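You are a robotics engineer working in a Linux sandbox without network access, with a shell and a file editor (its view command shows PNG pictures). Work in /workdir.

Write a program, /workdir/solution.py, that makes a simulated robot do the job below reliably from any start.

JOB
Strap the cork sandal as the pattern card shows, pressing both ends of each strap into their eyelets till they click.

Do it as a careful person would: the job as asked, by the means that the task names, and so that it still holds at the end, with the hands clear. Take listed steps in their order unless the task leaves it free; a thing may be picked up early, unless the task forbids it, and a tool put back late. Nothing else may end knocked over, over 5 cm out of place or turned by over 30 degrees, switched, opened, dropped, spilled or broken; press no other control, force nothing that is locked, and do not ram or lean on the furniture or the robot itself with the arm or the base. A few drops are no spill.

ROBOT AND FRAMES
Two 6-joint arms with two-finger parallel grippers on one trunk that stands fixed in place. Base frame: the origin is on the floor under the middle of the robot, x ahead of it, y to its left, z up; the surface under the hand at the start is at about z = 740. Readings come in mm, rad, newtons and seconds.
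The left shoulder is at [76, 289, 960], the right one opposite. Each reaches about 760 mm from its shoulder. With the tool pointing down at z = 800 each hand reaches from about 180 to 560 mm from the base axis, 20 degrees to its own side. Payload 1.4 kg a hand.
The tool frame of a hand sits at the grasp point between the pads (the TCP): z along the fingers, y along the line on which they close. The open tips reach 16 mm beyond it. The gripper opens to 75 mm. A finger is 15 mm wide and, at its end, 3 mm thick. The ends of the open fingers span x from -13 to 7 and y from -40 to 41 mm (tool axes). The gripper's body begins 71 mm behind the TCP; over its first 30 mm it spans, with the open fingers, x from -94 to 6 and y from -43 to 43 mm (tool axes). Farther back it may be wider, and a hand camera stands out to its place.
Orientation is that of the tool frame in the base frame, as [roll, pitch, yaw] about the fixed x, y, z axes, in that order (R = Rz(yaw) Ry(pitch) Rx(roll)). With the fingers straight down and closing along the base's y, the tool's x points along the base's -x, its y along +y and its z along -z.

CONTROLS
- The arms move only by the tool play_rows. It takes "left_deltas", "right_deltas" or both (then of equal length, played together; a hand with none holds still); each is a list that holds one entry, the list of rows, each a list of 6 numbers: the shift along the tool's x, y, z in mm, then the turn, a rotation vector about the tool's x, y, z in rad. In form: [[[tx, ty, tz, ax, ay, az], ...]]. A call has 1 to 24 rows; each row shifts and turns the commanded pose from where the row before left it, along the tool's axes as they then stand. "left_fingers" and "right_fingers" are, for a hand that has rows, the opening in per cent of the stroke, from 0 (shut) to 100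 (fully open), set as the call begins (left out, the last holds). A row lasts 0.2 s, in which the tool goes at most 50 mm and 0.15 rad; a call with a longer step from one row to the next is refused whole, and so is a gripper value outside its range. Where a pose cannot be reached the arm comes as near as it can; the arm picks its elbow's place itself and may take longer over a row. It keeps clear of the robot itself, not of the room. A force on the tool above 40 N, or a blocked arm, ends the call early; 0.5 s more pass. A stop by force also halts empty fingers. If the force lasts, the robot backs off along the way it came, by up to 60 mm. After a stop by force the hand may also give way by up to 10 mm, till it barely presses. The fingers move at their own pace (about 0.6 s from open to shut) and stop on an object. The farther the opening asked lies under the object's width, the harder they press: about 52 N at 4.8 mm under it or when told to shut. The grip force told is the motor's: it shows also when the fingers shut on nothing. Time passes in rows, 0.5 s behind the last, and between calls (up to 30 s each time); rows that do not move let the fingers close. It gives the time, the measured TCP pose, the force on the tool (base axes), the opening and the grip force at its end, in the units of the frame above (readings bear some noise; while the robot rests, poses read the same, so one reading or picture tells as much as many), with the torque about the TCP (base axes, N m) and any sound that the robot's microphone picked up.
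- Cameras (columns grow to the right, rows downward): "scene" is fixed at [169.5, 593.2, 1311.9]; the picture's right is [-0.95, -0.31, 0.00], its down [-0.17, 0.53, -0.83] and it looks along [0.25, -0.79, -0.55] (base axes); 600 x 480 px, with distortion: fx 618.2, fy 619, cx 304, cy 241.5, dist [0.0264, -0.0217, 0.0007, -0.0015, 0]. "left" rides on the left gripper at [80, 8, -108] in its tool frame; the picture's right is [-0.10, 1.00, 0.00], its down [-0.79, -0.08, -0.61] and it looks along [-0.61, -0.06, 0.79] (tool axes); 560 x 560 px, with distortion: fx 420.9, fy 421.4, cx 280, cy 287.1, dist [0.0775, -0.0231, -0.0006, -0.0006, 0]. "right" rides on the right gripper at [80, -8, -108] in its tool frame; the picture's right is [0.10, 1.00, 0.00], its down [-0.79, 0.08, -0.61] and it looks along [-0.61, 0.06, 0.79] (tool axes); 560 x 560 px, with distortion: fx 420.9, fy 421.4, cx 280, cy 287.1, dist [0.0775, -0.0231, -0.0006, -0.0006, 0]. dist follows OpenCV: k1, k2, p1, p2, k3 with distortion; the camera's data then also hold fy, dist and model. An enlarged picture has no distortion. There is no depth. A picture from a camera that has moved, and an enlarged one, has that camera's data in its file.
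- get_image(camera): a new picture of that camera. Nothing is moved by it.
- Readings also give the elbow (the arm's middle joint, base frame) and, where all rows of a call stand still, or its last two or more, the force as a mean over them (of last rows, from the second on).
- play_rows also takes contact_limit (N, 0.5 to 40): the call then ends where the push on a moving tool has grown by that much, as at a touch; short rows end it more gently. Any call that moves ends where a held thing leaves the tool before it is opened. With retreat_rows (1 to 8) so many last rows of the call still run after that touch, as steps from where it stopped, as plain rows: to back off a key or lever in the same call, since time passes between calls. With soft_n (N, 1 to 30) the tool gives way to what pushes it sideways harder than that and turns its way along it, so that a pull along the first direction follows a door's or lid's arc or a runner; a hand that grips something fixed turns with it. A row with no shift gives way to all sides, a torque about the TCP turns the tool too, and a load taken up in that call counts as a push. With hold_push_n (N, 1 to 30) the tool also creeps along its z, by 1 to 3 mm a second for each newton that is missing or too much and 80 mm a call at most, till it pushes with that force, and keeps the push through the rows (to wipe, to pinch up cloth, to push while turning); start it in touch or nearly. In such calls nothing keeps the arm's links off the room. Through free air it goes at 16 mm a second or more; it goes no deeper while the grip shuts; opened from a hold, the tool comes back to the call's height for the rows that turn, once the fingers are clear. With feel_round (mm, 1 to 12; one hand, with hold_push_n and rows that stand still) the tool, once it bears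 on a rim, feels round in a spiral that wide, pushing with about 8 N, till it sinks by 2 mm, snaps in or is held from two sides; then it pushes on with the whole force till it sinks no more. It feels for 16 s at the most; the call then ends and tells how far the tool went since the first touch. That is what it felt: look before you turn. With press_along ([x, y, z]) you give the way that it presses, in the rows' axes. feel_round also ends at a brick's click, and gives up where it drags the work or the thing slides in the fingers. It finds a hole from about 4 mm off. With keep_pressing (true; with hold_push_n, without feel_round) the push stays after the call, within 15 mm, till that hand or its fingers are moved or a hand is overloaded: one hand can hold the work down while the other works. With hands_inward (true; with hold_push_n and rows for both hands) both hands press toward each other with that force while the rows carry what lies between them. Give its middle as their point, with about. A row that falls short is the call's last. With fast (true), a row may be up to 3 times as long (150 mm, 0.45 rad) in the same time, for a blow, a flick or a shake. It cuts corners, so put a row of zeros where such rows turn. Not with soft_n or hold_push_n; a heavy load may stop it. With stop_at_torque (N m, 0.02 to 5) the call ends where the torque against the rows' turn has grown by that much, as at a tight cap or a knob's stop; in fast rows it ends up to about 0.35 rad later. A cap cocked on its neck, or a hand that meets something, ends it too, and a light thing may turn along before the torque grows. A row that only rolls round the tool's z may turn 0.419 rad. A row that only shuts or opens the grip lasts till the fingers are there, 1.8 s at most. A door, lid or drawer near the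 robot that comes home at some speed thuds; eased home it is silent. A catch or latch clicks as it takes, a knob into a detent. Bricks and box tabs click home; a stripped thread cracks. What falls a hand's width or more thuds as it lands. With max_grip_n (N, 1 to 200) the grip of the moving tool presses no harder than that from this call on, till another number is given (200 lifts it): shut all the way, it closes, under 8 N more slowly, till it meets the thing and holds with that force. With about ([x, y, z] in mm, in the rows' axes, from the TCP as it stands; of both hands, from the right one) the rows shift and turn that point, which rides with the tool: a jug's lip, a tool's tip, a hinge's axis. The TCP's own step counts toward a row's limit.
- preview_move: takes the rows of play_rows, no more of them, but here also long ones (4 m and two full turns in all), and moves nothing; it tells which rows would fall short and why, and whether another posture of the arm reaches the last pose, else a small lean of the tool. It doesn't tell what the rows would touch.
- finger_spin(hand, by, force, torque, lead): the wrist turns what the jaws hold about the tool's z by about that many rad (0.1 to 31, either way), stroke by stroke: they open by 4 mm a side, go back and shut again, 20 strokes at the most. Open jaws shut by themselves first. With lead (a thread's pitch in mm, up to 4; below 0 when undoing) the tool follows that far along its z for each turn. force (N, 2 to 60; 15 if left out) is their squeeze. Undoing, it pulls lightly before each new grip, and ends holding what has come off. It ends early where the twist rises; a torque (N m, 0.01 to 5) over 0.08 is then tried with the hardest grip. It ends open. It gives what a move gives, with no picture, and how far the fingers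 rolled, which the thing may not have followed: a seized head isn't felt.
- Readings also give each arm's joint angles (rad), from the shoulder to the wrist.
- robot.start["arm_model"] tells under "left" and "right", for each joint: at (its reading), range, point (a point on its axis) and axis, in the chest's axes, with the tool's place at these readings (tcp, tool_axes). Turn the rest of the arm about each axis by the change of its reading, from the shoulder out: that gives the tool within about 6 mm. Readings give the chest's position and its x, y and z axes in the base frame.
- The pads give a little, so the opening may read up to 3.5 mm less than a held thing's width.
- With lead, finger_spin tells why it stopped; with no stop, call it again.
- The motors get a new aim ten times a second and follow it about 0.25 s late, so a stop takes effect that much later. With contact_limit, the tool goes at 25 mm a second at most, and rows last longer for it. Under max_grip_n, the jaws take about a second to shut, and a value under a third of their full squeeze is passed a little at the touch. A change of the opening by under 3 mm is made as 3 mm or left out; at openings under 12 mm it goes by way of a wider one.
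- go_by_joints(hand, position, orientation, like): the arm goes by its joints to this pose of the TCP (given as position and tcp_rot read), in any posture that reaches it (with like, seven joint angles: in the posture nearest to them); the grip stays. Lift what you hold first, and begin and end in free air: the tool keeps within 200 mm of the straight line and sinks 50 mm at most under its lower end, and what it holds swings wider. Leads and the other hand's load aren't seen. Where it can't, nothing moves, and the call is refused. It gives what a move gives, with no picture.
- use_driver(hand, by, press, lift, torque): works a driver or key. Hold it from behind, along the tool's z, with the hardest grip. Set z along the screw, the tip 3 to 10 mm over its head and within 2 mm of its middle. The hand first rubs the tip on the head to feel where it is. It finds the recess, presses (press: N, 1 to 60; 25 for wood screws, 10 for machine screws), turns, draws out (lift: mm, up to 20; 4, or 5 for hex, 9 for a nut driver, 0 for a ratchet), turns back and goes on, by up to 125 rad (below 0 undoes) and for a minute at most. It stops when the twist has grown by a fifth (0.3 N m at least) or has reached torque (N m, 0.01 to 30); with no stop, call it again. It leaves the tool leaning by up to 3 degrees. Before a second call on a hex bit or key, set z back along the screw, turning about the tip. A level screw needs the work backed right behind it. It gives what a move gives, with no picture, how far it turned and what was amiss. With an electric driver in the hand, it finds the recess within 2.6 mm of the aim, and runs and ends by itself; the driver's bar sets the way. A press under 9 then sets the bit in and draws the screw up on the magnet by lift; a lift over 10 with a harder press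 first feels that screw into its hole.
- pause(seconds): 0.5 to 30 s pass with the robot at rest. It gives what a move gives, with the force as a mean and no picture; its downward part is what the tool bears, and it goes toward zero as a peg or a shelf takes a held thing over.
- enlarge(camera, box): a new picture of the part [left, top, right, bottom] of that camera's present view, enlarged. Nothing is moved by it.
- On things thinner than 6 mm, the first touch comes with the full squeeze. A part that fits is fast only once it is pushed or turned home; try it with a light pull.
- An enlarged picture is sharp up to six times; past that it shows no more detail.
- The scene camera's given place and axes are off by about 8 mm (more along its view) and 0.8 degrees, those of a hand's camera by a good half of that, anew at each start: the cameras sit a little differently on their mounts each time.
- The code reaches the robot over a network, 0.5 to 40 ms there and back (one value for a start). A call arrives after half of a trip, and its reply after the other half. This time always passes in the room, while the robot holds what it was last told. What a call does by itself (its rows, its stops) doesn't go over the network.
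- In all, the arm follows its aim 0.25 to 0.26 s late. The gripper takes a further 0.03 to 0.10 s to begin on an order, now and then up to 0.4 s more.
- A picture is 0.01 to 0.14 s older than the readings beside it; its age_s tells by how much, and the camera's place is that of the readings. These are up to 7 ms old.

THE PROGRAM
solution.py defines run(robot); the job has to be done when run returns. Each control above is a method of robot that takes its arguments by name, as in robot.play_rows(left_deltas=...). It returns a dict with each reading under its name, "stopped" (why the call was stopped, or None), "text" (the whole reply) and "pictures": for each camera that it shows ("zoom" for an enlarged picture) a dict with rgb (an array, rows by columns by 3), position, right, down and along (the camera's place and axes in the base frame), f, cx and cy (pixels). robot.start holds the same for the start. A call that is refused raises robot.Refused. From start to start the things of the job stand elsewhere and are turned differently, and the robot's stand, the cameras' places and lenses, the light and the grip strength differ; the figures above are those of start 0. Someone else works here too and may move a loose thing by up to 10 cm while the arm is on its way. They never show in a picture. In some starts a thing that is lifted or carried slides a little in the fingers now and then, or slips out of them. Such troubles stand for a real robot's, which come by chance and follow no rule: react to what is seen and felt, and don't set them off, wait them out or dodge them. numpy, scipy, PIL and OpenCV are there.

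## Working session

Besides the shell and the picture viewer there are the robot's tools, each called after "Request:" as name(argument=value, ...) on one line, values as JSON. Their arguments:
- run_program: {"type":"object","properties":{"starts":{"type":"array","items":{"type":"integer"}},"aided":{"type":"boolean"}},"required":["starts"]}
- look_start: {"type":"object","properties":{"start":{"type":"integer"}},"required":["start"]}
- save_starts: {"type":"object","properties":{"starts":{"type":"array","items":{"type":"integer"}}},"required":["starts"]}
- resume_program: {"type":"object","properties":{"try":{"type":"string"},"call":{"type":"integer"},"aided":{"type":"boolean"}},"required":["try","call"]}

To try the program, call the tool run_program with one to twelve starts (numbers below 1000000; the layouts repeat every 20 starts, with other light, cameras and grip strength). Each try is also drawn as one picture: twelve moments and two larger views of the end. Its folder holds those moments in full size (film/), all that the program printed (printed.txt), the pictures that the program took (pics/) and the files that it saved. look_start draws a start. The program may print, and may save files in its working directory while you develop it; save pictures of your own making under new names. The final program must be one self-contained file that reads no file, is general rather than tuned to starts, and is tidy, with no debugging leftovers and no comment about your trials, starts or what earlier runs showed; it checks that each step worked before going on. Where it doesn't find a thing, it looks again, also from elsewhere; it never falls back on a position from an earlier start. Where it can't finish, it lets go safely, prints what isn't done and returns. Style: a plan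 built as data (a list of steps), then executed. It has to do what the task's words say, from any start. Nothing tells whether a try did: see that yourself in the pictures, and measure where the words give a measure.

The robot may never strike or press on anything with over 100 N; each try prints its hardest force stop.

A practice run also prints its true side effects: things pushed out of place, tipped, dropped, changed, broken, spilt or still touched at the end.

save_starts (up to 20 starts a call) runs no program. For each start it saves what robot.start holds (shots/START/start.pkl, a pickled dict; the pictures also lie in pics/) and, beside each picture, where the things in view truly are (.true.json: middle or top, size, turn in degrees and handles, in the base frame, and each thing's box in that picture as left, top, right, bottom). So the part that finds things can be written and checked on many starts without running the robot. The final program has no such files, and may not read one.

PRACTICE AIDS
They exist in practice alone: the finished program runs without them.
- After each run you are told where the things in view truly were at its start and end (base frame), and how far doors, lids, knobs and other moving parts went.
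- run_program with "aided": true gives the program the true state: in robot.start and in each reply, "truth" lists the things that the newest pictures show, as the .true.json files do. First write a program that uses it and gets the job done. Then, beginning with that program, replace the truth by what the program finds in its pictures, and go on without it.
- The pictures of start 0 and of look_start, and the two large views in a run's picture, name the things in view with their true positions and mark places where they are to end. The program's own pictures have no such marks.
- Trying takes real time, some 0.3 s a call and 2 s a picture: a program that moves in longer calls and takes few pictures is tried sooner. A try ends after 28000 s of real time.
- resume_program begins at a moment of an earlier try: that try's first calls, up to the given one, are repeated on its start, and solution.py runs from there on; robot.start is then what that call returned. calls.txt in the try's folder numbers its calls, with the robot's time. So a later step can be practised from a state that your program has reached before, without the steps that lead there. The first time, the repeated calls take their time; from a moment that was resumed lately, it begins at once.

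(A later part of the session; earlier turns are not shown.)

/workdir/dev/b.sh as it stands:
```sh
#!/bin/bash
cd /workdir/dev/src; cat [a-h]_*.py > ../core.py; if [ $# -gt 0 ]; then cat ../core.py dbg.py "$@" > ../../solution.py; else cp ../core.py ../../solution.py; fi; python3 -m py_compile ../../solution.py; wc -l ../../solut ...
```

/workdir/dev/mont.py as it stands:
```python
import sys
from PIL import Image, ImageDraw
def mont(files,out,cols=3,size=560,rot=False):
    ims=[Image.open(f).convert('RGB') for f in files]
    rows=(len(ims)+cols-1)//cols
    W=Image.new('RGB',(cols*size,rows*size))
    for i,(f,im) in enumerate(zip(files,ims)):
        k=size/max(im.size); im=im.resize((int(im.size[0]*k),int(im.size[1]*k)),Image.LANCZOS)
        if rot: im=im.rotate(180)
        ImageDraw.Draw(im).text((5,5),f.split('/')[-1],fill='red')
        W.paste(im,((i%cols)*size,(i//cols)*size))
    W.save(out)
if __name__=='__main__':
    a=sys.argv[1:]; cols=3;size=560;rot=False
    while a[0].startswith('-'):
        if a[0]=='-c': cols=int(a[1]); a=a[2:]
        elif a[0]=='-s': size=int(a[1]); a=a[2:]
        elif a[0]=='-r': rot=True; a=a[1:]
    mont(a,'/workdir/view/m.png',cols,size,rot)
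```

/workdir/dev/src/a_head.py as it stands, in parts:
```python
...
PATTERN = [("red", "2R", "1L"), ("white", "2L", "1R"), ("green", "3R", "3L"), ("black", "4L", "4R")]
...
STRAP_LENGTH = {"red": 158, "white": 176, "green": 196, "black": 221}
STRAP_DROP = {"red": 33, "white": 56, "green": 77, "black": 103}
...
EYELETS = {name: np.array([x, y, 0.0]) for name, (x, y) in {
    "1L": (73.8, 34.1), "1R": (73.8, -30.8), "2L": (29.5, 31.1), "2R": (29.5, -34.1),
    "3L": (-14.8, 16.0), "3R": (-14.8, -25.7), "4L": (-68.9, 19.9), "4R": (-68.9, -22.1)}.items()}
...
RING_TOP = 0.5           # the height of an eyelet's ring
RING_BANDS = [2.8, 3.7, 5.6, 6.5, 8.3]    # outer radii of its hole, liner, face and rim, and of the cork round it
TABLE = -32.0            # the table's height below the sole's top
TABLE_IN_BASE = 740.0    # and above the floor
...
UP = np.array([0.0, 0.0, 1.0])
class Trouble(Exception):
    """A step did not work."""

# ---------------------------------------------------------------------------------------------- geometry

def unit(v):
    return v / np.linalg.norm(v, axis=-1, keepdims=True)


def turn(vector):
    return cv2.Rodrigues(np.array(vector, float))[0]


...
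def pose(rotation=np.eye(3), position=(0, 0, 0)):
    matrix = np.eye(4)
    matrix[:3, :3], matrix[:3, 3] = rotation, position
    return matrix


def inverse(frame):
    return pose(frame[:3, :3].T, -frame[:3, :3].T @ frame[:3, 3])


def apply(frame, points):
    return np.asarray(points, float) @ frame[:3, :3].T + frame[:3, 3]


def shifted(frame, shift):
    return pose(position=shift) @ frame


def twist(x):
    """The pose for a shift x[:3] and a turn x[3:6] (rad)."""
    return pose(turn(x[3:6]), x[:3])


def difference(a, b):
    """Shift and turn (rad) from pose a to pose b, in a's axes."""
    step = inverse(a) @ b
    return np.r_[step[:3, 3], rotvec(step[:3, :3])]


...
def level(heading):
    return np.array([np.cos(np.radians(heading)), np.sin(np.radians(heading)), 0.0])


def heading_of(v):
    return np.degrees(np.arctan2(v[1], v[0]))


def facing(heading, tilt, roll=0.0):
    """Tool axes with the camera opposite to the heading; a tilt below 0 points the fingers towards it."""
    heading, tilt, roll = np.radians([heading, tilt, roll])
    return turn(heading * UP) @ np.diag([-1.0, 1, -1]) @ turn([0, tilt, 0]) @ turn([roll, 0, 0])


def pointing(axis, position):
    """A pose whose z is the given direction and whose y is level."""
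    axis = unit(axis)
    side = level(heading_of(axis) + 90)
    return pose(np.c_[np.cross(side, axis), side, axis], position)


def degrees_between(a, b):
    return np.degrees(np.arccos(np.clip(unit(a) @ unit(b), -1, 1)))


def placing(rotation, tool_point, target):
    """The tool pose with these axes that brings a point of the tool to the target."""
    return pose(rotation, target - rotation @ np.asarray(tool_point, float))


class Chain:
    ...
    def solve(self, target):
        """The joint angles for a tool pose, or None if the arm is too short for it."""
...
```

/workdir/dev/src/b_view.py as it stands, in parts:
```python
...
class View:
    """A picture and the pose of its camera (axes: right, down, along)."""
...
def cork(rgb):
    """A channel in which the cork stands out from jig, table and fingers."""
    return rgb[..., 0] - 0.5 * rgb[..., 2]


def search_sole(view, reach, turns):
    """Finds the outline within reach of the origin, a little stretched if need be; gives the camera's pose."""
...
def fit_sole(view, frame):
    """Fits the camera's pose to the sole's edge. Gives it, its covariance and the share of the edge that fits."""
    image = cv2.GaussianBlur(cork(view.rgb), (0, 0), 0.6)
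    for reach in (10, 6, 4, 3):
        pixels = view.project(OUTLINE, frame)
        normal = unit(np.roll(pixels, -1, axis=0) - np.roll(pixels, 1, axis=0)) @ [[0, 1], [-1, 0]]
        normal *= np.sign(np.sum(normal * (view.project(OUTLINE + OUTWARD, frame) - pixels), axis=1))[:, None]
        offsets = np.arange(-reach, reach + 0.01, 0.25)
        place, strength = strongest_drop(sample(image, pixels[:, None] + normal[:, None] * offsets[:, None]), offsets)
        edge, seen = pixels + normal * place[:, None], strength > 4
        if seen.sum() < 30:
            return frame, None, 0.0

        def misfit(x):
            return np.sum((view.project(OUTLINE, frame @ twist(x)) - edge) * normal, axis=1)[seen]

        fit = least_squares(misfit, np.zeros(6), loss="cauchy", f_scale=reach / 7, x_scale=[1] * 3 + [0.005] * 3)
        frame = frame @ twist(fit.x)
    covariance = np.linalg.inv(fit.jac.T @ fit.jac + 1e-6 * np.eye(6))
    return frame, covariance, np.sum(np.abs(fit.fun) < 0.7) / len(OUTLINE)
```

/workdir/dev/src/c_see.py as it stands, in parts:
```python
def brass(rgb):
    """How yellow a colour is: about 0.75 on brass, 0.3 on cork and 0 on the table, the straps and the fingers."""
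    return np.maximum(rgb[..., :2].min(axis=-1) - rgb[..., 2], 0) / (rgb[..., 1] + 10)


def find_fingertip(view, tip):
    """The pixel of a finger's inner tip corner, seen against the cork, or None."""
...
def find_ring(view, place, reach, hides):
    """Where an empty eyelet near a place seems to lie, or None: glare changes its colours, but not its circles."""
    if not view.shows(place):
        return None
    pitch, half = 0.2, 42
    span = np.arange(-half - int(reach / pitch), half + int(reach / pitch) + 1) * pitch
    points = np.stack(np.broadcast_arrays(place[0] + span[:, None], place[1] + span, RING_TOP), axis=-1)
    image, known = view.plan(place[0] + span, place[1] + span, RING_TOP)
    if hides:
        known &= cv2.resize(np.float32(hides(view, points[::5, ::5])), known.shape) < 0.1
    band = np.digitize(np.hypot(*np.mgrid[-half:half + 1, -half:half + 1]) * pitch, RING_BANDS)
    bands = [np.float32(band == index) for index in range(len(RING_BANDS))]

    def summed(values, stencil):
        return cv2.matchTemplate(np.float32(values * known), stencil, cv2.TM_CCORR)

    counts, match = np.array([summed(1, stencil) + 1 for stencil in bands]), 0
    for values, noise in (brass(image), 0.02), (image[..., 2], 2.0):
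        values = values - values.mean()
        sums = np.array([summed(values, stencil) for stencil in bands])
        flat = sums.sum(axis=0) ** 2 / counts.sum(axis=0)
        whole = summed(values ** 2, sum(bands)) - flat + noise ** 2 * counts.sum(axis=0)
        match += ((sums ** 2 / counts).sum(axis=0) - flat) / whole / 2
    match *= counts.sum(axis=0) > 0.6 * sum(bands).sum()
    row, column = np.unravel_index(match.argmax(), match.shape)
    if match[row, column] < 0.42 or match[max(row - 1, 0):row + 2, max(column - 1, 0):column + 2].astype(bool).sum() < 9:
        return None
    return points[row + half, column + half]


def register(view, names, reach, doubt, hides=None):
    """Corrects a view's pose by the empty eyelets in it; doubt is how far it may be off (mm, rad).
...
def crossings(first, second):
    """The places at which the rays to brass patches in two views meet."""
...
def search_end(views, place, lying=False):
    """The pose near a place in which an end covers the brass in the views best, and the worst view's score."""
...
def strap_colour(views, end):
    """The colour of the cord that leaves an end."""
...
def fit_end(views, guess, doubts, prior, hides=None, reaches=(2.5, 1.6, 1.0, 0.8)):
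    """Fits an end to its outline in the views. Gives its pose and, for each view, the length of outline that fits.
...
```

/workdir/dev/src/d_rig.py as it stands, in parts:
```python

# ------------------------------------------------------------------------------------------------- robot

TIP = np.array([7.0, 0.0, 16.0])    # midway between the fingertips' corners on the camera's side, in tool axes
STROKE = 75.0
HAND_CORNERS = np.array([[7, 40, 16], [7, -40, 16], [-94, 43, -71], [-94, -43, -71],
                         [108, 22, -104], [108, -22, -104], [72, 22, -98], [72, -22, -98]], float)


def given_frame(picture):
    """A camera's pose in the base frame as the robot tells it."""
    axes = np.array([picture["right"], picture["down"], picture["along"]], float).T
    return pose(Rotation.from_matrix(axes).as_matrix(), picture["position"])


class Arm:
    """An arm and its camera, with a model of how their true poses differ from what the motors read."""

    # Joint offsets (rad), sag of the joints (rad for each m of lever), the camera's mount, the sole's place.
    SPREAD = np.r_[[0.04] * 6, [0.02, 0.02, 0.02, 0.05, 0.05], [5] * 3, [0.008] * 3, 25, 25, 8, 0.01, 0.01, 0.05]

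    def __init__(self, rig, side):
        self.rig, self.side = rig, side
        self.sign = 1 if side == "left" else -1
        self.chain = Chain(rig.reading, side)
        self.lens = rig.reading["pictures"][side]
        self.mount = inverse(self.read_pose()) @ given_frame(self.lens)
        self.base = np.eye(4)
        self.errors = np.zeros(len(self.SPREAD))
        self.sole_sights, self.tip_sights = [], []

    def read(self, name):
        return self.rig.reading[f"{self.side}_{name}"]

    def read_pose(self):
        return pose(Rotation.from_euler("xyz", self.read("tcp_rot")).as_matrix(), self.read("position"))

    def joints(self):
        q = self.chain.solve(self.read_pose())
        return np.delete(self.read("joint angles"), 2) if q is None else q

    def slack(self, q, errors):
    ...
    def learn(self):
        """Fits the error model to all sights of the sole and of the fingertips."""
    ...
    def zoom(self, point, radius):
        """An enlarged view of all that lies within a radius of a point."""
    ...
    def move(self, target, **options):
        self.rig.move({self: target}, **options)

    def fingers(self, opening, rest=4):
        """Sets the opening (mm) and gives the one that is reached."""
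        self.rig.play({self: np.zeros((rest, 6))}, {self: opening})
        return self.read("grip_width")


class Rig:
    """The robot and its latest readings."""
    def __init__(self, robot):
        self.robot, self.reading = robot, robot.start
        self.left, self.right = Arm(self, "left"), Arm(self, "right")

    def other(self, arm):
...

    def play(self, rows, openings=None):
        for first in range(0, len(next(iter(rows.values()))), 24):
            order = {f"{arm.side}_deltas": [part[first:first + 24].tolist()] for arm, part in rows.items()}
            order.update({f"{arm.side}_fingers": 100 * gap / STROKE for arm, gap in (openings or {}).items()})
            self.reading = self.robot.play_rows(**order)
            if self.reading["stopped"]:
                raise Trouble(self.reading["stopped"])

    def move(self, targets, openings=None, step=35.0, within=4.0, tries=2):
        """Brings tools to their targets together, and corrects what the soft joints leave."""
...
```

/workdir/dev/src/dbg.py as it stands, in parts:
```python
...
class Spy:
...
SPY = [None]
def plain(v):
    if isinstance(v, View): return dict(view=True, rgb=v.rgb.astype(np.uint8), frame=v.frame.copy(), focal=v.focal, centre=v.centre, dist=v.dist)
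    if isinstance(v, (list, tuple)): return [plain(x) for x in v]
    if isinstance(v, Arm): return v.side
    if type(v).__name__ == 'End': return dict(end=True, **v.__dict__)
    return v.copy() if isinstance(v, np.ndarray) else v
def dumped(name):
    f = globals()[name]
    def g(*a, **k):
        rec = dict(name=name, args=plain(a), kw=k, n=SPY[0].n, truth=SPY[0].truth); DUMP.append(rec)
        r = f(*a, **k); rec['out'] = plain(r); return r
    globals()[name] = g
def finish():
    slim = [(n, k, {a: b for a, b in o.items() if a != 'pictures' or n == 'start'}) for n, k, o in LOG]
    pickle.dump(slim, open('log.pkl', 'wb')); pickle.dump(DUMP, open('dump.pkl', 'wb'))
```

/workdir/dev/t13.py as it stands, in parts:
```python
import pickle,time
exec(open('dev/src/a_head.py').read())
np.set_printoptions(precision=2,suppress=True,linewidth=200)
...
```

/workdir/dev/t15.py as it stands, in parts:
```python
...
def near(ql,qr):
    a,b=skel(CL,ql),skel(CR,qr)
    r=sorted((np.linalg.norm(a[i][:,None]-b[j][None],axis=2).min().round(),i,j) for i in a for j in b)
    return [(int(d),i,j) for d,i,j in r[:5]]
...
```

View /workdir/view/m.png

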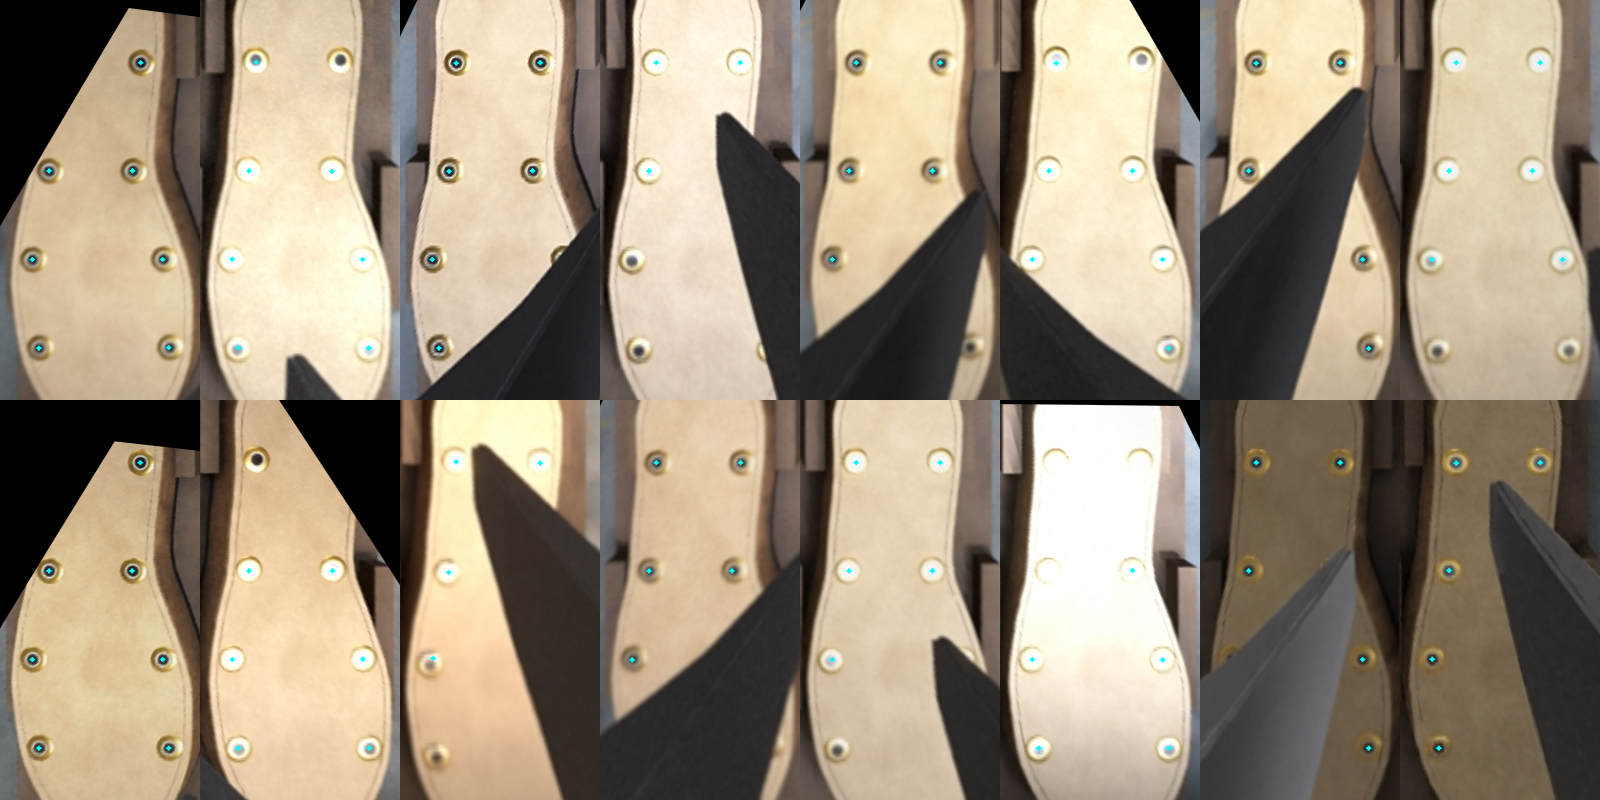

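```bash
cd /workdir && python3 - <<'EOF'
s=open('dev/src/c_see.py').read()
s=s.replace("for values, noise in (brass(image), 0.02), (image[..., 2], 2.0):","for values, noise in (brass(image), 0.02), (image[..., 1], 2.0), (image[..., 2], 2.0):").replace("/ whole / 2","/ whole / 3").replace("< 0.42 or","< 0.38 or")
open('dev/src/c_see.py','w').write(s)
s=open('dev/src/a_head.py').read()
s=s.replace("6.5, 8.3]","6.5, 8.0]")
open('dev/src/a_head.py','w').write(s)

s=open('dev/src/d_rig.py').read()
a=s.index("# ------"); b=s.index("def given_frame")
s=s[:a]+'''# ------------------------------------------------------------------------------------------------- robot

STROKE = 75.0
TIP = np.array([7.0, 0.0, 16.0])    # midway between the fingertips' corners on the camera's side, in tool axes
HAND_BOXES = np.array([[[-94, -60, -110], [7, 60, -71]], [[-45, -45, -260], [45, 45, -110]],
                       [[7, -22, -138], [108, 22, -100]]], float)    # the gripper's body, the wrist and the camera


def hand_points(gap):
    """Points on the outside of a hand whose fingers are gap apart, in tool axes; the fingertips come first."""
    fingers = [(x, side * (gap / 2 + thickness), z) for x, z, thickness in
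               ((7, 16, 2), (-2, 16, 2), (-12, 6, 4), (7, -5, 8), (7, -30, 13), (-35, -25, 13), (-65, -50, 18))
               for side in (1, -1)]
    boxes = [point for low, high in HAND_BOXES for point in itertools.product(*np.linspace(low, high, 3).T)]
    return np.array(fingers + boxes)


def box_gap(points, low, high):
    """About how far points lie outside a box (below 0: inside)."""
    return np.maximum(low - points, points - high).max(axis=-1)


def hand_gap(points, gap):
    """About how far points (in tool axes) lie outside a hand whose fingers are gap apart."""
    x, y, z = points[..., 0], np.abs(points[..., 1]) - gap / 2, points[..., 2]
    fingers = np.maximum.reduce([x - 7, z - 16, -71 - z, -y, y - 3 - 0.25 * (16 - z), 0.73 * (z - 16) - 0.69 * (x + 2)])
    return np.minimum.reduce([fingers] + [box_gap(points, *box) for box in HAND_BOXES])


def end_gap(points):
    """About how far points (in an end's frame) lie outside it and the first bit of its cord."""
    radius, z = np.hypot(points[..., 0], points[..., 1]), points[..., 2]
    return np.minimum(np.maximum(radius - 6, np.abs(z + 5) - 8), np.maximum(radius - 2.5, np.abs(z + 15) - 28))


def sight_lines(points, eye):
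    """Samples of the lines from points to a camera, closer together near the points."""
    way = eye - points
    length = np.linalg.norm(way, axis=-1, keepdims=True)
    steps = np.minimum(np.geomspace(1, 250, 28)[:, None], length[..., None, :] - 45)
    return points[..., None, :] + steps * (way / length)[..., None, :]


def clearance(tool, gap=STROKE, card=145):
    """How far a hand keeps from table, jig, sole and card; but for the fingertips, 8 mm count as none."""
    points = apply(tool, hand_points(gap))
    x, _, z = points.T
    gaps = np.minimum.reduce([z - TABLE, (card - x) * 0.91 + (z - TABLE) * 0.42,
                              box_gap(points, [-145, -55, -99], [145, 55, -12]),
                              box_gap(points, [-125, -46, -99], [125, 46, 0])])
    return min(gaps[:8].min(), gaps[8:].min() - 8)


'''+s[b:]
s=s.replace('''        self.sole_sights, self.tip_sights = [], []
''','''        self.sole_sights, self.tip_sights = [], []
        self.held = None    # the pose, in the tool's frame, of the strap end between the fingers
''')
s=s.replace('''    def read_pose(self):''','''    def gap(self):
        return self.read("grip_width")

    def read_pose(self):''')
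s=s.replace('''        return self.read("grip_width")


class Rig''','''        return self.gap()


class Rig''')
s=s.replace('''        self.left, self.right = Arm(self, "left"), Arm(self, "right")
''','''        self.arms = self.left, self.right = Arm(self, "left"), Arm(self, "right")
        self.filled = {}    # the colour in each eyelet that is done
        self.snaps = 0
''')
s=s.replace('''            if self.reading["stopped"]:''','''            self.snaps += any(line.startswith("heard") and "snap" in line for line in self.reading["text"].splitlines())
            if self.reading["stopped"]:''')
s=s.replace('''    def play(self''','''    def empty_eyelets(self):
        return [name for name in EYELETS if name not in self.filled]

    def cords(self):
        """Points along the straps that stand on the sole."""
        points = [EYELETS[name] + height * UP for name in self.filled for height in (5, 15, 25)]
        for colour, *names in PATTERN:
            if all(name in self.filled for name in names):
                a, b = (EYELETS[name] for name in names)
                half = np.linalg.norm(b - a) / 2
                height = np.sqrt(2 * ((STRAP_LENGTH[colour] - 26) / np.pi) ** 2 - half ** 2)
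                points += [(a + b) / 2 + (b - a) / 2 * np.cos(t) + (16 + height * np.sin(t)) * UP
                           for t in np.linspace(0, np.pi, 15)]
        return np.reshape(points, (-1, 3))

    def play(self''')
open('dev/src/d_rig.py','w').write(s)
EOF
cat > dev/src/e_cal.py <<'EOF'


# ------------------------------------------------------------------------------------ moving and looking

def room(arm, tool, gap=None, other_tool=None):
    """How far a hand keeps from the other hand and from the straps that stand on the sole."""
    other, gap = arm.rig.other(arm), arm.gap() if gap is None else gap
    other_tool = other.tool() if other_tool is None else other_tool
    obstacles = np.vstack([apply(other_tool, hand_points(other.gap())), arm.rig.cords()])
    return min(hand_gap(apply(inverse(tool), obstacles), gap).min(),
               hand_gap(apply(inverse(other_tool) @ tool, hand_points(gap)), other.gap()).min())


def sight_room(arm, eye, target):
    """How far the line from an arm's camera to a target keeps from the other hand and from standing straps."""
    other = arm.rig.other(arm)
    line = target + np.arange(25, np.linalg.norm(eye - target), 8)[:, None] * unit(eye - target)
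    cords = np.linalg.norm(line[:, None] - arm.rig.cords(), axis=-1).min(initial=np.inf)
    return min(cords - 8, hand_gap(apply(inverse(other.tool()), line), other.gap()).min())


def base_pose(arm, rotation, position):
    return twist(arm.errors[17:]) @ arm.base @ pose(rotation, position)


def rest_pose(arm):
    """Out of the other hand's way and high above everything on the table."""
    return base_pose(arm, facing(0, -10), [290, 340 * arm.sign, TABLE_IN_BASE + 220])


def travel(arm, target, **options):
    """Takes a hand to a pose, by a higher way or by way of its rest pose if the direct one isn't clear."""
    def clear(stops):
        postures = [arm.joints()] + [arm.solve(stop) for stop in stops]
        if min(arm.chain.margin(q) for q in postures[1:]) < 0.01:
            return False
        tools = [arm.tool(a + share * (b - a)) for a, b in zip(postures, postures[1:]) for share in np.arange(8) / 8]
        ends = arm.tool(), target
        return (min(clearance(tool, arm.gap()) for tool in tools) > min(15, *(clearance(e, arm.gap()) - 3 for e in ends))
                and min(room(arm, tool) for tool in tools) > min(15, *(room(arm, e) - 3 for e in ends)))

    ways = [[target]] + [[shifted(tool, max(height - tool[2, 3], 0) * UP) for tool in (arm.tool(), target)] + [target]
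                         for height in (60, 110, 150)]
    ways += [[way[0], rest_pose(arm)] + way[1:] for way in ways[1:]]
    *stops, _ = next((way for way in ways if clear(way)), [rest_pose(arm), target])
    for stop in stops:
        if np.abs(difference(arm.tool(), stop)).max() > 0.1:
            arm.move(stop, tries=1)
    arm.move(target, **options)


def retire(arm):
    travel(arm, rest_pose(arm), tries=1)


def viewpoints(arm, ray, target, distances):
    """All safe tool poses from which a ray of the camera (in its axes) meets the target."""
    tools = []
    for heading, tilt, roll, distance in itertools.product(range(-105, 106, 15), range(-45, 31, 15),
                                                           (-20, 0, 20), distances):
        tool = placing(facing(heading, tilt, roll), apply(arm.eye(), distance * unit(np.array(ray, float))), target)
        across = -arm.sign * apply(inverse(arm.base), apply(tool, [0, 0, -200]))[1]
        if across < 90 and arm.margin(tool) > 0.12 and clearance(tool) > 25 and room(arm, tool) > 30:
            tools.append(tool)
    return tools


def look_from(arm, target, direction, distance, avoid=()):
    """Takes the camera to where it looks at a target as nearly in a direction as it can, but in none to avoid."""
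    def cost(tool):
        eye = (tool @ arm.eye())[:3, 3]
        return (degrees_between(target - eye, direction) + 3 * max(12 - sight_room(arm, eye, target), 0)
                + 6 * np.abs(arm.solve(tool) - arm.joints()).max() + abs(np.linalg.norm(target - eye) - distance) / 10
                + sum(4 * max(25 - degrees_between(target - eye, seen), 0) for seen in avoid))

    tools = viewpoints(arm, (0, -0.2, 1), target, (distance, distance + 60))
    if not tools:
        raise Trouble(f"the {arm.side} camera has no place to look from")
    travel(arm, min(tools, key=cost), tries=1)
    return target - (arm.tool() @ arm.eye())[:3, 3]


def slanting(heading, dip):
    """The direction with this heading that goes down by the dip."""
    return level(heading) * np.cos(np.radians(dip)) - UP * np.sin(np.radians(dip))


# ------------------------------------------------------------------------------------------- calibration

def locate_sole(rig):
    """Finds the sole roughly, with any camera and from several places, and makes its frame the arms' frame."""
    middle = pose(position=[-400, 0, TABLE - TABLE_IN_BASE])
    pictures = rig.reading["pictures"]
    for heading in (None, 25, 50):
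        if heading:
            rig.move({arm: base_pose(arm, facing(-arm.sign * heading, 0), [300, 200 * arm.sign, TABLE_IN_BASE + 250])
                      for arm in rig.arms})
            pictures = {name: rig.robot.get_image(camera=name)["pictures"][name] for name in pictures}
        for name in ("scene", "left", "right"):
            view = View(pictures[name], middle @ given_frame(pictures[name]))
            frame, share = fit_sole(view, search_sole(view, 260, range(-45, 46, 3)))
            sole = view.frame @ inverse(frame)
            if share > 0.45 and sole[2, 2] > 0.98 and abs(sole[2, 3]) < 50:
                sole = pose(turn(np.radians(heading_of(sole[:3, 0])) * UP), sole[:3, 3] * [1, 1, 0])
                rig.left.base = rig.right.base = inverse(sole) @ middle
                rig.move({arm: rest_pose(arm) for arm in rig.arms}, tries=1)
                return
    raise Trouble("the sole was not found")


def sight_sole(arm, view, reach):
    """Adds a view of the sole's eyelets to what the arm knows, if enough of them show near where they should."""
    expected = view.frame
    if reach:
        view.frame, _ = fit_sole(view, search_sole(view, reach, range(-9, 10, 3)))
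    count, covariance = register(view, arm.rig.empty_eyelets(), 8, (10, 0.08))
    if count >= 5 and np.linalg.norm(difference(view.frame, expected)[3:]) < 0.2:
        pivot = np.eye(6)
        pivot[:3, 3:] = np.cross(np.eye(3), [0, 0, 150])
        looseness = pivot @ np.diag(np.r_[[0.5] * 3, [0.002] * 3] ** 2) @ pivot.T
        arm.sole_sights.append((arm.joints(), view.frame, np.linalg.inv(np.linalg.cholesky(covariance + looseness))))
        arm.learn()


def calibrate(arm):
    """Looks at the sole from postures as unlike as can be, and at each fingertip against the cork."""
    postures = [arm.solve(tool) for tool in viewpoints(arm, (0, -0.25, 1), np.zeros(3), (210, 260))
                if (tool @ arm.eye())[2, 3] > 100]
    if not postures:
        raise Trouble("the sole is out of reach")
    chosen = [min(postures, key=lambda q: np.linalg.norm(q - arm.joints()))]
    for _ in range(13):
        chosen.append(max(postures, key=lambda q: min(np.linalg.norm((q - c) * [2, 2, 1, 1, 1.5, 0.6]) for c in chosen)))
    for batch in chosen[:8], chosen[8:11], chosen[11:]:
        while batch and len(arm.sole_sights) < 8:
            batch.sort(key=lambda q: np.abs(q - arm.joints()).max())
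            travel(arm, arm.tool(batch.pop(0)), tries=1)
            sight_sole(arm, arm.view(), 60 if len(arm.sole_sights) < 4 else 0)
    if len(arm.sole_sights) < 5:
        raise Trouble(f"the {arm.side} camera saw too little of the sole")
    for side in (1, -1):
        tip = TIP + [0, side * arm.gap() / 2, 0]
        tools = viewpoints(arm, apply(inverse(arm.eye()), tip), np.array([50.0, 0, 0]), (220, 250))
        tools.sort(key=lambda tool: np.abs(arm.solve(tool) - arm.joints()).max() - (tool @ arm.eye())[2, 3] / 150)
        for tool in tools[::8][:4]:
            travel(arm, tool, tries=1)
            view = arm.zoom(apply(arm.tool(), tip), 15)
            view.frame = arm.eye()
            pixel = find_fingertip(view, tip)
            if pixel is not None:
                arm.tip_sights.append((view, tip, pixel))
                break
        else:
            raise Trouble(f"a fingertip of the {arm.side} hand was not seen")
    arm.learn()
    retire(arm)
EOF
python3 - <<'EOF'
s=open('/workdir/dev/src/b_view.py').read()
s=s.replace("Gives it, its covariance and the share","Gives it and the share").replace("return frame, None, 0.0","return frame, 0.0").replace("    covariance = np.linalg.inv(fit.jac.T @ fit.jac + 1e-6 * np.eye(6))\n","").replace("return frame, covariance, np.sum","return frame, np.sum")
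open('/workdir/dev/src/b_view.py','w').write(s)
EOF
cat > dev/src/f_take.py <<'EOF'


# ------------------------------------------------------------------------------------------ taking an end

PAD_POINT = np.array([3.3, 0.0, 12.3])    # where a held barrel's axis crosses the pads, in tool axes
PAD_SETBACK = 7.3                         # and how far behind the end's middle that is
OPENING = 26.0
LYING = TABLE + 6


def hold(slant):
    """An end's pose in the tool's frame, with the pin turned from the fingers by the slant, away from the camera."""
    rotation = turn([0, -np.radians(slant), 0])
    return pose(rotation, PAD_POINT + PAD_SETBACK * rotation[:, 2])


def slant_of(held):
    return np.degrees(np.arctan2(-held[0, 2], held[2, 2]))


def upright(held, heading, place):
    """The tool pose with this heading that holds an end pin down, with its middle at a place."""
    roll = np.degrees(np.arcsin(held[1, 2]))
    rotation = facing(heading, 0, roll) @ turn([0, np.radians(slant_of(held)), 0])
    return placing(rotation, held[:3, 3], place)


def tool_heading(tool):
    return heading_of(np.cross(tool[:3, 1], UP))


def easy_heading(arm, held):
    """The heading that keeps a hand with an upright end on its own side of the sole."""
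    return arm.sign * (75 if slant_of(held) > 0 else -50)


def unease(arm, *tools):
    """A cost that grows as poses come near the limits of the arm."""
    margin = min(arm.margin(tool) for tool in tools)
    return 300 * max(0.3 - margin, 0) + 1000 * (margin < 0.04)


def find_ends(rig, views, colour, near):
    """The loose ends of a strap that show in both of two views, at places of which near(place) approves."""
    ends = []
    for place in crossings(*views):
        if place[2] < TABLE or not near(place) or min(np.linalg.norm(place - e - 3 * UP) for e in EYELETS.values()) < 10:
            continue
        lying = place[2] < LYING + 5
        end, score = search_end(views, np.r_[place[:2], LYING] if lying else place, lying)
        if score > 0.35 and strap_colour(views, end) == colour:
            end, _ = refit(views, end, [1.0, 1.0])
            ends.append(end)
    return ends


def refit(views, guess, doubts):
    """Fits a loose end anew; one that lies on the table stays level."""
    lying = guess[2, 3] < LYING + 4

    def prior(end):
        return np.r_[(end[:3, 3] - guess[:3, 3]) / 4, (end[:3, 2] - guess[:3, 2]) / 0.2,
                     lying * end[2, 2] / 0.02, lying * (end[2, 3] - LYING) / 1.0]

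    end, lengths = fit_end(views, guess, doubts, prior, reaches=(4, 2.5, 1.5, 0.9))
    return pointing(end[:3, 2] * [1, 1, not lying], end[:3, 3]), lengths


def backed_off(tool, distance=40):
    return tool @ pose(position=[0, 0, -distance])


def grasps(arm, end, slants):
    """The ways in which a hand can take an end, as (cost, pose of the end in the tool's frame, spin about the pin)."""
    ways = []
    for slant, spin in itertools.product(slants, range(0, 360, 6)):
        held = hold(slant) @ pose(turn(np.radians(spin) * UP))
        tool = end @ inverse(held)
        tools = tool, backed_off(tool)
        if min(clearance(t, OPENING, max(145, end[0, 3] + 25)) for t in tools) > -2.5:
            cost = unease(arm, *tools)
            if cost < 1000:
                cost += 5 * max(20 - min(room(arm, t, OPENING) for t in tools), 0)
                cost += 0.5 * abs((tool_heading(tool) - easy_heading(arm, held) + 180) % 360 - 180)
                ways.append((cost + 100 * abs(tool[2, 1]), held))
    return ways


def grip(arm, end, held, views):
    """Comes up to a loose end, looks again on the way, and shuts the fingers on its barrel."""
    def target():
        tool = end @ inverse(held)
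        return shifted(tool, -0.7 * UP) if end[2, 3] < LYING + 4 else tool

    arm.fingers(OPENING, 1)
    ahead = backed_off(target())
    travel(arm, shifted(ahead, max(15 - ahead[2, 3], 0) * UP))
    for distance in (22, 0):
        if distance == 0:
            arm.move(backed_off(target(), 18), within=2)
        fitted, lengths = refit(views + [arm.zoom(end[:3, 3], 24)], end, [1.5] * len(views) + [0.1])
        if lengths[-1] < 18:
            raise Trouble("the strap's end is no longer where it was seen")
        swing = np.cross(end[:3, 2], fitted[:3, 2])
        end = pose(turn(swing) @ end[:3, :3], fitted[:3, 3])
    arm.move(target(), step=6, within=1.5, tries=3)
    held = inverse(arm.tool()) @ end
    if not 8.5 < arm.fingers(0, 6) < 13:
        arm.fingers(OPENING)
        arm.move(backed_off(arm.tool()), tries=1)
        raise Trouble("the fingers missed the barrel")
    arm.held = pose(hold(slant_of(held))[:3, :3], held[:3, 3] * [1, 0, 1])


def pick_up(arm, colour):
    """Takes an end of a strap from the table."""
    rig = arm.rig
    for x, y in (90, 150), (-80, 150):
        target, views, seen = np.array([x, y * arm.sign, TABLE]), [], []
        for veer in (-50, 50):
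            seen.append(look_from(arm, target, slanting(veer, 68), 330, seen))
            views.append(arm.view())
        ends = find_ends(rig, views, colour, lambda place: place[2] < 60)
        ways = [(cost, held, end) for end in ends for cost, held in grasps(arm, end, (45,))]
        if ways:
            _, held, end = min(ways, key=lambda way: way[0])
            grip(arm, end, held, views)
            arm.move(shifted(arm.tool(), 150 * UP), tries=1, step=20)
            return
    raise Trouble(f"no end of the {colour} strap was found within reach")


def hanging_end(place, heading, colour):
    """Where the free end hangs when the other is held pin down at a place and the cord falls to a heading."""
    drop = STRAP_DROP[colour]
    return pointing(slanting(heading, 50 + 0.32 * drop), place + 100 * level(heading) - drop * UP)


def present(arm, colour):
    """Turns the held end pin down where the other hand can best take the free one; gives that end's likely pose."""
    taker, ways = arm.rig.other(arm), []
    for x, y, height, veer in itertools.product((-90, -60, -30, 0, 30), (20, 50, 80), (55, 75), (-20, -10, 0, 10)):
        heading = easy_heading(arm, arm.held) + arm.sign * veer
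        place = np.array([x, arm.sign * y, height + STRAP_DROP[colour]])
        tool, free = upright(arm.held, heading, place), hanging_end(place, heading + 180, colour)
        cost = unease(arm, tool) + abs(veer) / 2 + abs(x + 30) / 5 + abs(y - 50) / 5 + abs(height - 75) / 2
        cost += 3 * max(55 - np.linalg.norm(arm.rig.cords() - free[:3, 3], axis=1).min(initial=99), 0)
        ways.append((cost, heading, tool, free))
    ways = [(cost + min([way[0] for way in grasps(taker, free, (-40,))], default=1000), heading, tool, free)
            for cost, heading, tool, free in sorted(ways, key=lambda way: way[0])[:25]]
    _, heading, tool, free = min(ways, key=lambda way: way[0])
    turned = facing(heading, -20)
    travel(arm, placing(turned, (0, 0, 0), np.r_[tool[:2, 3], max(tool[2, 3], 150)]), tries=1)
    arm.move(tool, step=20)
    return free


def take_over(arm, colour):
    """Takes the end that hangs from the other hand."""
    rig, views, seen = arm.rig, [], []
    free = present(rig.other(arm), colour)
    for veer in (-15, 15):
        seen.append(look_from(arm, free[:3, 3], slanting(-arm.sign * (40 + veer), 22), 240, seen))
        views.append(arm.view())
    held_end = apply(rig.other(arm).tool(), rig.other(arm).held[:3, 3])
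    ends = find_ends(rig, views, colour, lambda place: 40 < np.linalg.norm(place - held_end) < STRAP_LENGTH[colour])
    ways = [(cost, held, end) for end in ends for cost, held in grasps(arm, end, (-40,))]
    if not ways:
        raise Trouble(f"the free end of the {colour} strap was not found within reach")
    _, held, end = min(ways, key=lambda way: way[0])
    grip(arm, end, held, views)
EOF
cat > dev/src/x1.py <<'EOF'
for n in ('find_fingertip','find_ends','refit','present','sight_sole'): dumped(n)
def tru(rig,colour):
    B=inverse(pose(position=[t['middle'] if 'middle' in t else t['centre'] for t in rig.robot.start['truth'] if t['name']=='cork sandal sole'][0])@pose(position=[0,0,12]))
    return [(apply(B,t['centre']),t.get('yaw'),t.get('tilt')) for t in rig.robot.truth if t['name']==colour+' strap end']
def run(robot):
    robot = SPY[0] = Spy(robot); rig = Rig(robot)
    try:
        locate_sole(rig); print(inverse(rig.left.base)[:3,3])
        for arm in rig.arms:
            calibrate(arm); print(arm.side, len(arm.sole_sights), arm.errors/arm.SPREAD, inverse(twist(arm.errors[17:])@arm.base)[:3,3], robot.n, rig.reading['t'], time.process_time())
        STATE(rig)
        pick_up(rig.right,'red'); print('picked',rig.right.gap(),rig.right.held[:3,3],robot.n); STATE(rig)
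        take_over(rig.left,'red'); print('taken',rig.left.gap(),rig.left.held[:3,3],slant_of(rig.left.held),robot.n); STATE(rig)
        for a in rig.arms:
            for b in rig.arms: b.zoom(apply(a.tool(),PAD_POINT),25)
    except Exception: traceback.print_exc()
    finish()
EOF
cat >> dev/src/dbg.py <<'EOF'
def STATE(rig):
    DUMP.append(dict(name='state',n=SPY[0].n,filled=dict(rig.filled),arms={a.side:dict(base=a.base,errors=a.errors.copy(),mount=a.mount,held=a.held,sole_sights=list(a.sole_sights)) for a in rig.arms}))
EOF
dev/b.sh x1.py
```

```text
1116 ../../solution.py
```

Request:
run_program(starts=[0,2,9], aided=true)

```text
start 0: the program crashed; ended at 85 s after 51 calls; force stops 0; side effects: none; picture: runs/018_start0/film.png
truly, at the start (base frame, mm): red strap middle [291.0, -170.0, 744.0]; red strap end middle [215.0, -192.0, 746.0], turned -73.0 degrees; red strap end middle [366.0, -147.0, 746.0], turned -73.0 degrees; white strap middle [290.0, 94.0, 744.0]; white strap end middle [203.0, 106.0, 746.0], turned -98.0 degrees; white strap end middle [378.0, 82.0, 746.0], turned -98.0 degrees; green strap middle [424.0, -238.0, 744.0]; green strap end middle [326.0, -235.0, 746.0], turned -92.0 degrees; green strap end middle [522.0, -240.0, 746.0], turned -92.0 degrees; black strap middle [317.0, 39.0, 743.0]; black strap end middle [211.0, 6.0, 746.0], turned -73.0 degrees; black strap end middle [422.0, 72.0, 746.0], turned -73.0 degrees; heel plate middle [324.0, 214.0, 759.0], turned 180.0 degrees; heel tip middle [246.0, 214.0, 762.0], turned 180.0 degrees; block heel middle [399.0, 214.0, 764.0], turned 180.0 degrees; cork sandal sole middle [335.0, -69.0, 760.0], turned 0.0 degrees
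truly, at the end (base frame, mm): red strap middle [291.0, -170.0, 744.0]; red strap end middle [215.0, -192.0, 746.0], turned -73.0 degrees; red strap end middle [366.0, -147.0, 746.0], turned -73.0 degrees; white strap middle [290.0, 94.0, 744.0]; white strap end middle [203.0, 106.0, 746.0], turned -98.0 degrees; white strap end middle [378.0, 82.0, 746.0], turned -98.0 degrees; green strap middle [424.0, -238.0, 744.0]; green strap end middle [326.0, -235.0, 746.0], turned -92.0 degrees; green strap end middle [522.0, -240.0, 746.0], turned -92.0 degrees; black strap middle [317.0, 39.0, 743.0]; black strap end middle [211.0, 6.0, 746.0], turned -73.0 degrees; black strap end middle [422.0, 72.0, 746.0], turned -73.0 degrees; cork sandal sole middle [335.0, -69.0, 760.0], turned 0.0 degrees; parts board middle [325.0, 262.0, 752.0], turned -90.0 degrees; heel tip middle [246.0, 214.0, 762.0], turned 180.0 degrees; heel plate middle [324.0, 214.0, 759.0], turned 180.0 degrees
[332.6  -70.78 772.  ]
left 8 [-0.03  0.14  0.43  0.75  0.24 -0.99  0.09 -0.46  0.05  1.63  2.15 -0.72 -0.39 -0.9  -1.   -0.32 -0.32  0.35 -0.05  0.08  1.35 -1.34 -0.19] [323.93 -69.64 771.5 ] 22 40.5 12.375727705
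right 8 [-0.08  0.16 -0.21  0.57  0.27  1.24  0.27  0.19  0.22  3.3   0.6  -0.08 -0.04 -0.25  0.47  0.41 -1.27  0.08 -0.16  0.13 -0.56 -1.19  0.03] [330.64 -66.87 770.97] 43 74.4 20.867124588
Traceback (most recent call last):
  File "solution.py", line 1111, in run
    pick_up(rig.right,'red'); print('picked',rig.right.gap(),rig.right.held[:3,3],robot.n); STATE(rig)
    ~~~~~~~^^^^^^^^^^^^^^^^^
  File "solution.py", line 1020, in pick_up
    grip(arm, end, held, views)
    ~~~~^^^^^^^^^^^^^^^^^^^^^^^
  File "solution.py", line 996, in grip
    raise Trouble("the strap's end is no longer where it was seen")
<run_path>.Trouble: the strap's end is no longer where it was seen
Traceback (most recent call last):
  File "solution.py", line 1116, in run
    finish()
    ~~~~~~^^
  File "solution.py", line 1097, in finish
    pickle.dump(slim, open('log.pkl', 'wb')); pickle.dump(DUMP, open('dump.pkl', 'wb'))
                                              ~~~~~~~~~~~^^^^^^^^^^^^^^^^^^^^^^^^^^^^^^
_pickle.PicklingError: Can't pickle <class '<run_path>.Rig'>: import of module '<run_path>' failed

start 2: the program crashed; ended at 93 s after 61 calls; force stops 0; side effects: none; picture: runs/018_start2/film.png
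truly, at the start (base frame, mm): red strap middle [509.0, -245.0, 744.0]; red strap end middle [430.0, -241.0, 746.0], turned -93.0 degrees; red strap end middle [588.0, -249.0, 746.0], turned -93.0 degrees; white strap middle [476.0, 90.0, 744.0]; white strap end middle [388.0, 89.0, 746.0], turned -89.0 degrees; white strap end middle [564.0, 93.0, 746.0], turned -89.0 degrees; green strap middle [450.0, -327.0, 744.0]; green strap end middle [359.0, -364.0, 746.0], turned -68.0 degrees; green strap end middle [540.0, -289.0, 746.0], turned -68.0 degrees; black strap middle [479.0, 18.0, 743.0]; black strap end middle [369.0, 18.0, 746.0], turned -90.0 degrees; black strap end middle [590.0, 19.0, 746.0], turned -90.0 degrees; unsoled court shoe middle [475.0, 371.0, 830.0], turned -180.0 degrees; stretcher handle middle [300.0, -538.0, 766.0], turned 90.0 degrees; leather sole middle [475.0, 495.0, 782.0], turned -180.0 degrees; spindle rest middle [300.0, -640.0, 752.0], turned -90.0 degrees
truly, at the end (base frame, mm): red strap middle [509.0, -245.0, 744.0]; red strap end middle [430.0, -241.0, 746.0], turned -93.0 degrees; red strap end middle [588.0, -249.0, 746.0], turned -93.0 degrees; white strap middle [476.0, 90.0, 744.0]; white strap end middle [388.0, 89.0, 746.0], turned -89.0 degrees; white strap end middle [564.0, 93.0, 746.0], turned -89.0 degrees; green strap middle [450.0, -327.0, 744.0]; green strap end middle [359.0, -364.0, 746.0], turned -68.0 degrees; green strap end middle [540.0, -289.0, 746.0], turned -68.0 degrees; black strap middle [479.0, 18.0, 743.0]; black strap end middle [369.0, 18.0, 746.0], turned -90.0 degrees; black strap end middle [590.0, 19.0, 746.0], turned -90.0 degrees; unsoled court shoe middle [475.0, 371.0, 830.0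], turned -180.0 degrees; cork filler middle [407.0, 252.0, 759.0], turned -180.0 degrees; heel block middle [520.0, -480.0, 762.0], turned -90.0 degrees; stretcher handle middle [300.0, -538.0, 766.0], turned 90.0 degrees
[ 496.4  -112.81  772.  ]
left 8 [-0.39  0.58 -0.46  1.55 -0.17 -0.82 -0.35 -0.42 -0.14 -0.21  0.25 -0.19 -0.71 -0.66 -0.28 -0.06 -0.47  0.61  0.23 -0.06  0.59  1.09 -0.21] [ 481.12 -118.66  772.33] 26 40.4 11.586276629
right 8 [-0.12  0.52  0.1   0.76 -0.39 -0.13 -0.24 -0.92  0.15  1.9   0.58  0.01 -1.02  0.26  0.41  1.44 -0.34  0.85  0.12  0.6  -0.86 -0.68  0.07] [ 475.05 -115.72  767.33] 53 80.5 20.340097715
Traceback (most recent call last):
  File "solution.py", line 1111, in run
    pick_up(rig.right,'red'); print('picked',rig.right.gap(),rig.right.held[:3,3],robot.n); STATE(rig)
    ~~~~~~~^^^^^^^^^^^^^^^^^
  File "solution.py", line 1023, in pick_up
    raise Trouble(f"no end of the {colour} strap was found within reach")
<run_path>.Trouble: no end of the red strap was found within reach
Traceback (most recent call last):
  File "solution.py", line 1116, in run
    finish()
    ~~~~~~^^
  File "solution.py", line 1097, in finish
    pickle.dump(slim, open('log.pkl', 'wb')); pickle.dump(DUMP, open('dump.pkl', 'wb'))
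                                              ~~~~~~~~~~~^^^^^^^^^^^^^^^^^^^^^^^^^^^^^^
_pickle.PicklingError: Can't pickle <class '<run_path>.Rig'>: import of module '<run_path>' failed

start 9: the program crashed; ended at 94 s after 55 calls; force stops 0; side effects: none; picture: runs/018_start9/film.png
truly, at the start (base frame, mm): red strap middle [425.0, -52.0, 744.0]; red strap end middle [346.0, -63.0, 746.0], turned -82.0 degrees; red strap end middle [503.0, -41.0, 746.0], turned -82.0 degrees; white strap middle [408.0, 228.0, 744.0]; white strap end middle [322.0, 208.0, 746.0], turned -77.0 degrees; white strap end middle [494.0, 248.0, 746.0], turned -77.0 degrees; green strap middle [437.0, -161.0, 744.0]; green strap end middle [340.0, -177.0, 746.0], turned -80.0 degrees; green strap end middle [533.0, -144.0, 746.0], turned -80.0 degrees; black strap middle [426.0, 159.0, 743.0]; black strap end middle [315.0, 153.0, 746.0], turned -87.0 degrees; black strap end middle [536.0, 165.0, 746.0], turned -87.0 degrees; heel tip middle [346.0, 314.0, 762.0], turned 180.0 degrees; heel plate middle [424.0, 314.0, 759.0], turned 180.0 degrees; cork sandal sole middle [435.0, 31.0, 760.0], turned 0.0 degrees; cork filler middle [357.0, 402.0, 759.0], turned -180.0 degrees
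truly, at the end (base frame, mm): red strap middle [425.0, -52.0, 744.0]; red strap end middle [346.0, -63.0, 746.0], turned -82.0 degrees; red strap end middle [503.0, -41.0, 746.0], turned -82.0 degrees; white strap middle [408.0, 228.0, 744.0]; white strap end middle [322.0, 208.0, 746.0], turned -77.0 degrees; white strap end middle [494.0, 248.0, 746.0], turned -77.0 degrees; green strap middle [437.0, -161.0, 744.0]; green strap end middle [340.0, -177.0, 746.0], turned -80.0 degrees; green strap end middle [533.0, -144.0, 746.0], turned -80.0 degrees; black strap middle [426.0, 159.0, 743.0]; black strap end middle [315.0, 153.0, 746.0], turned -87.0 degrees; black strap end middle [536.0, 165.0, 746.0], turned -87.0 degrees; cork sandal sole middle [435.0, 31.0, 760.0], turned 0.0 degrees; pattern card middle [668.0, -48.0, 860.0], turned -90.0 degrees; heel tip middle [346.0, 314.0, 762.0], turned 180.0 degrees; cork filler middle [357.0, 402.0, 759.0], turned -180.0 degrees
[453.88  29.62 772.  ]
left 8 [-0.04 -0.28 -0.1  -0.58 -0.29 -2.11  0.78  0.61  0.23  2.53  0.37  0.79 -0.26 -0.26  0.38 -0.89  0.05  0.54 -0.02 -0.26  1.28 -0.39 -0.21] [440.28  30.22 774.15] 22 41.3 12.440271232
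right 8 [-0.54 -0.15  0.18 -0.55 -1.08 -0.12  0.01 -0.1   0.23  0.69  1.11 -0.15  0.07 -1.96  0.16  1.07 -0.95  0.49 -0.09 -0.11 -0.65  0.13 -0.27] [441.56  31.97 772.89] 47 78.2 21.086767215
Traceback (most recent call last):
  File "solution.py", line 1111, in run
    pick_up(rig.right,'red'); print('picked',rig.right.gap(),rig.right.held[:3,3],robot.n); STATE(rig)
    ~~~~~~~^^^^^^^^^^^^^^^^^
  File "solution.py", line 1020, in pick_up
    grip(arm, end, held, views)
    ~~~~^^^^^^^^^^^^^^^^^^^^^^^
  File "solution.py", line 996, in grip
    raise Trouble("the strap's end is no longer where it was seen")
<run_path>.Trouble: the strap's end is no longer where it was seen
Traceback (most recent call last):
  File "solution.py", line 1116, in run
    finish()
    ~~~~~~^^
  File "solution.py", line 1097, in finish
    pickle.dump(slim, open('log.pkl', 'wb')); pickle.dump(DUMP, open('dump.pkl', 'wb'))
                                              ~~~~~~~~~~~^^^^^^^^^^^^^^^^^^^^^^^^^^^^^^
_pickle.PicklingError: Can't pickle <class '<run_path>.Rig'>: import of module '<run_path>' failed
```

```bash
cd /workdir && python3 - <<'EOF'
s=open('dev/src/dbg.py').read()
s=s.replace("    if isinstance(v, Arm): return v.side\n","    if isinstance(v, Arm): return v.side\n    if isinstance(v, Rig) or callable(v): return None\n").replace("kw=k,","kw={x:plain(y) for x,y in k.items()},")
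open('dev/src/dbg.py','w').write(s)
EOF
dev/b.sh x1.py; python3 dev/mont.py -s 400 -c 4 $(ls runs/018_start0/pics/*.png | tail -4) $(ls runs/018_start2/pics/*.png | tail -4) $(ls runs/018_start9/pics/*.png | tail -4)
```

```text
1117 ../../solution.py
```

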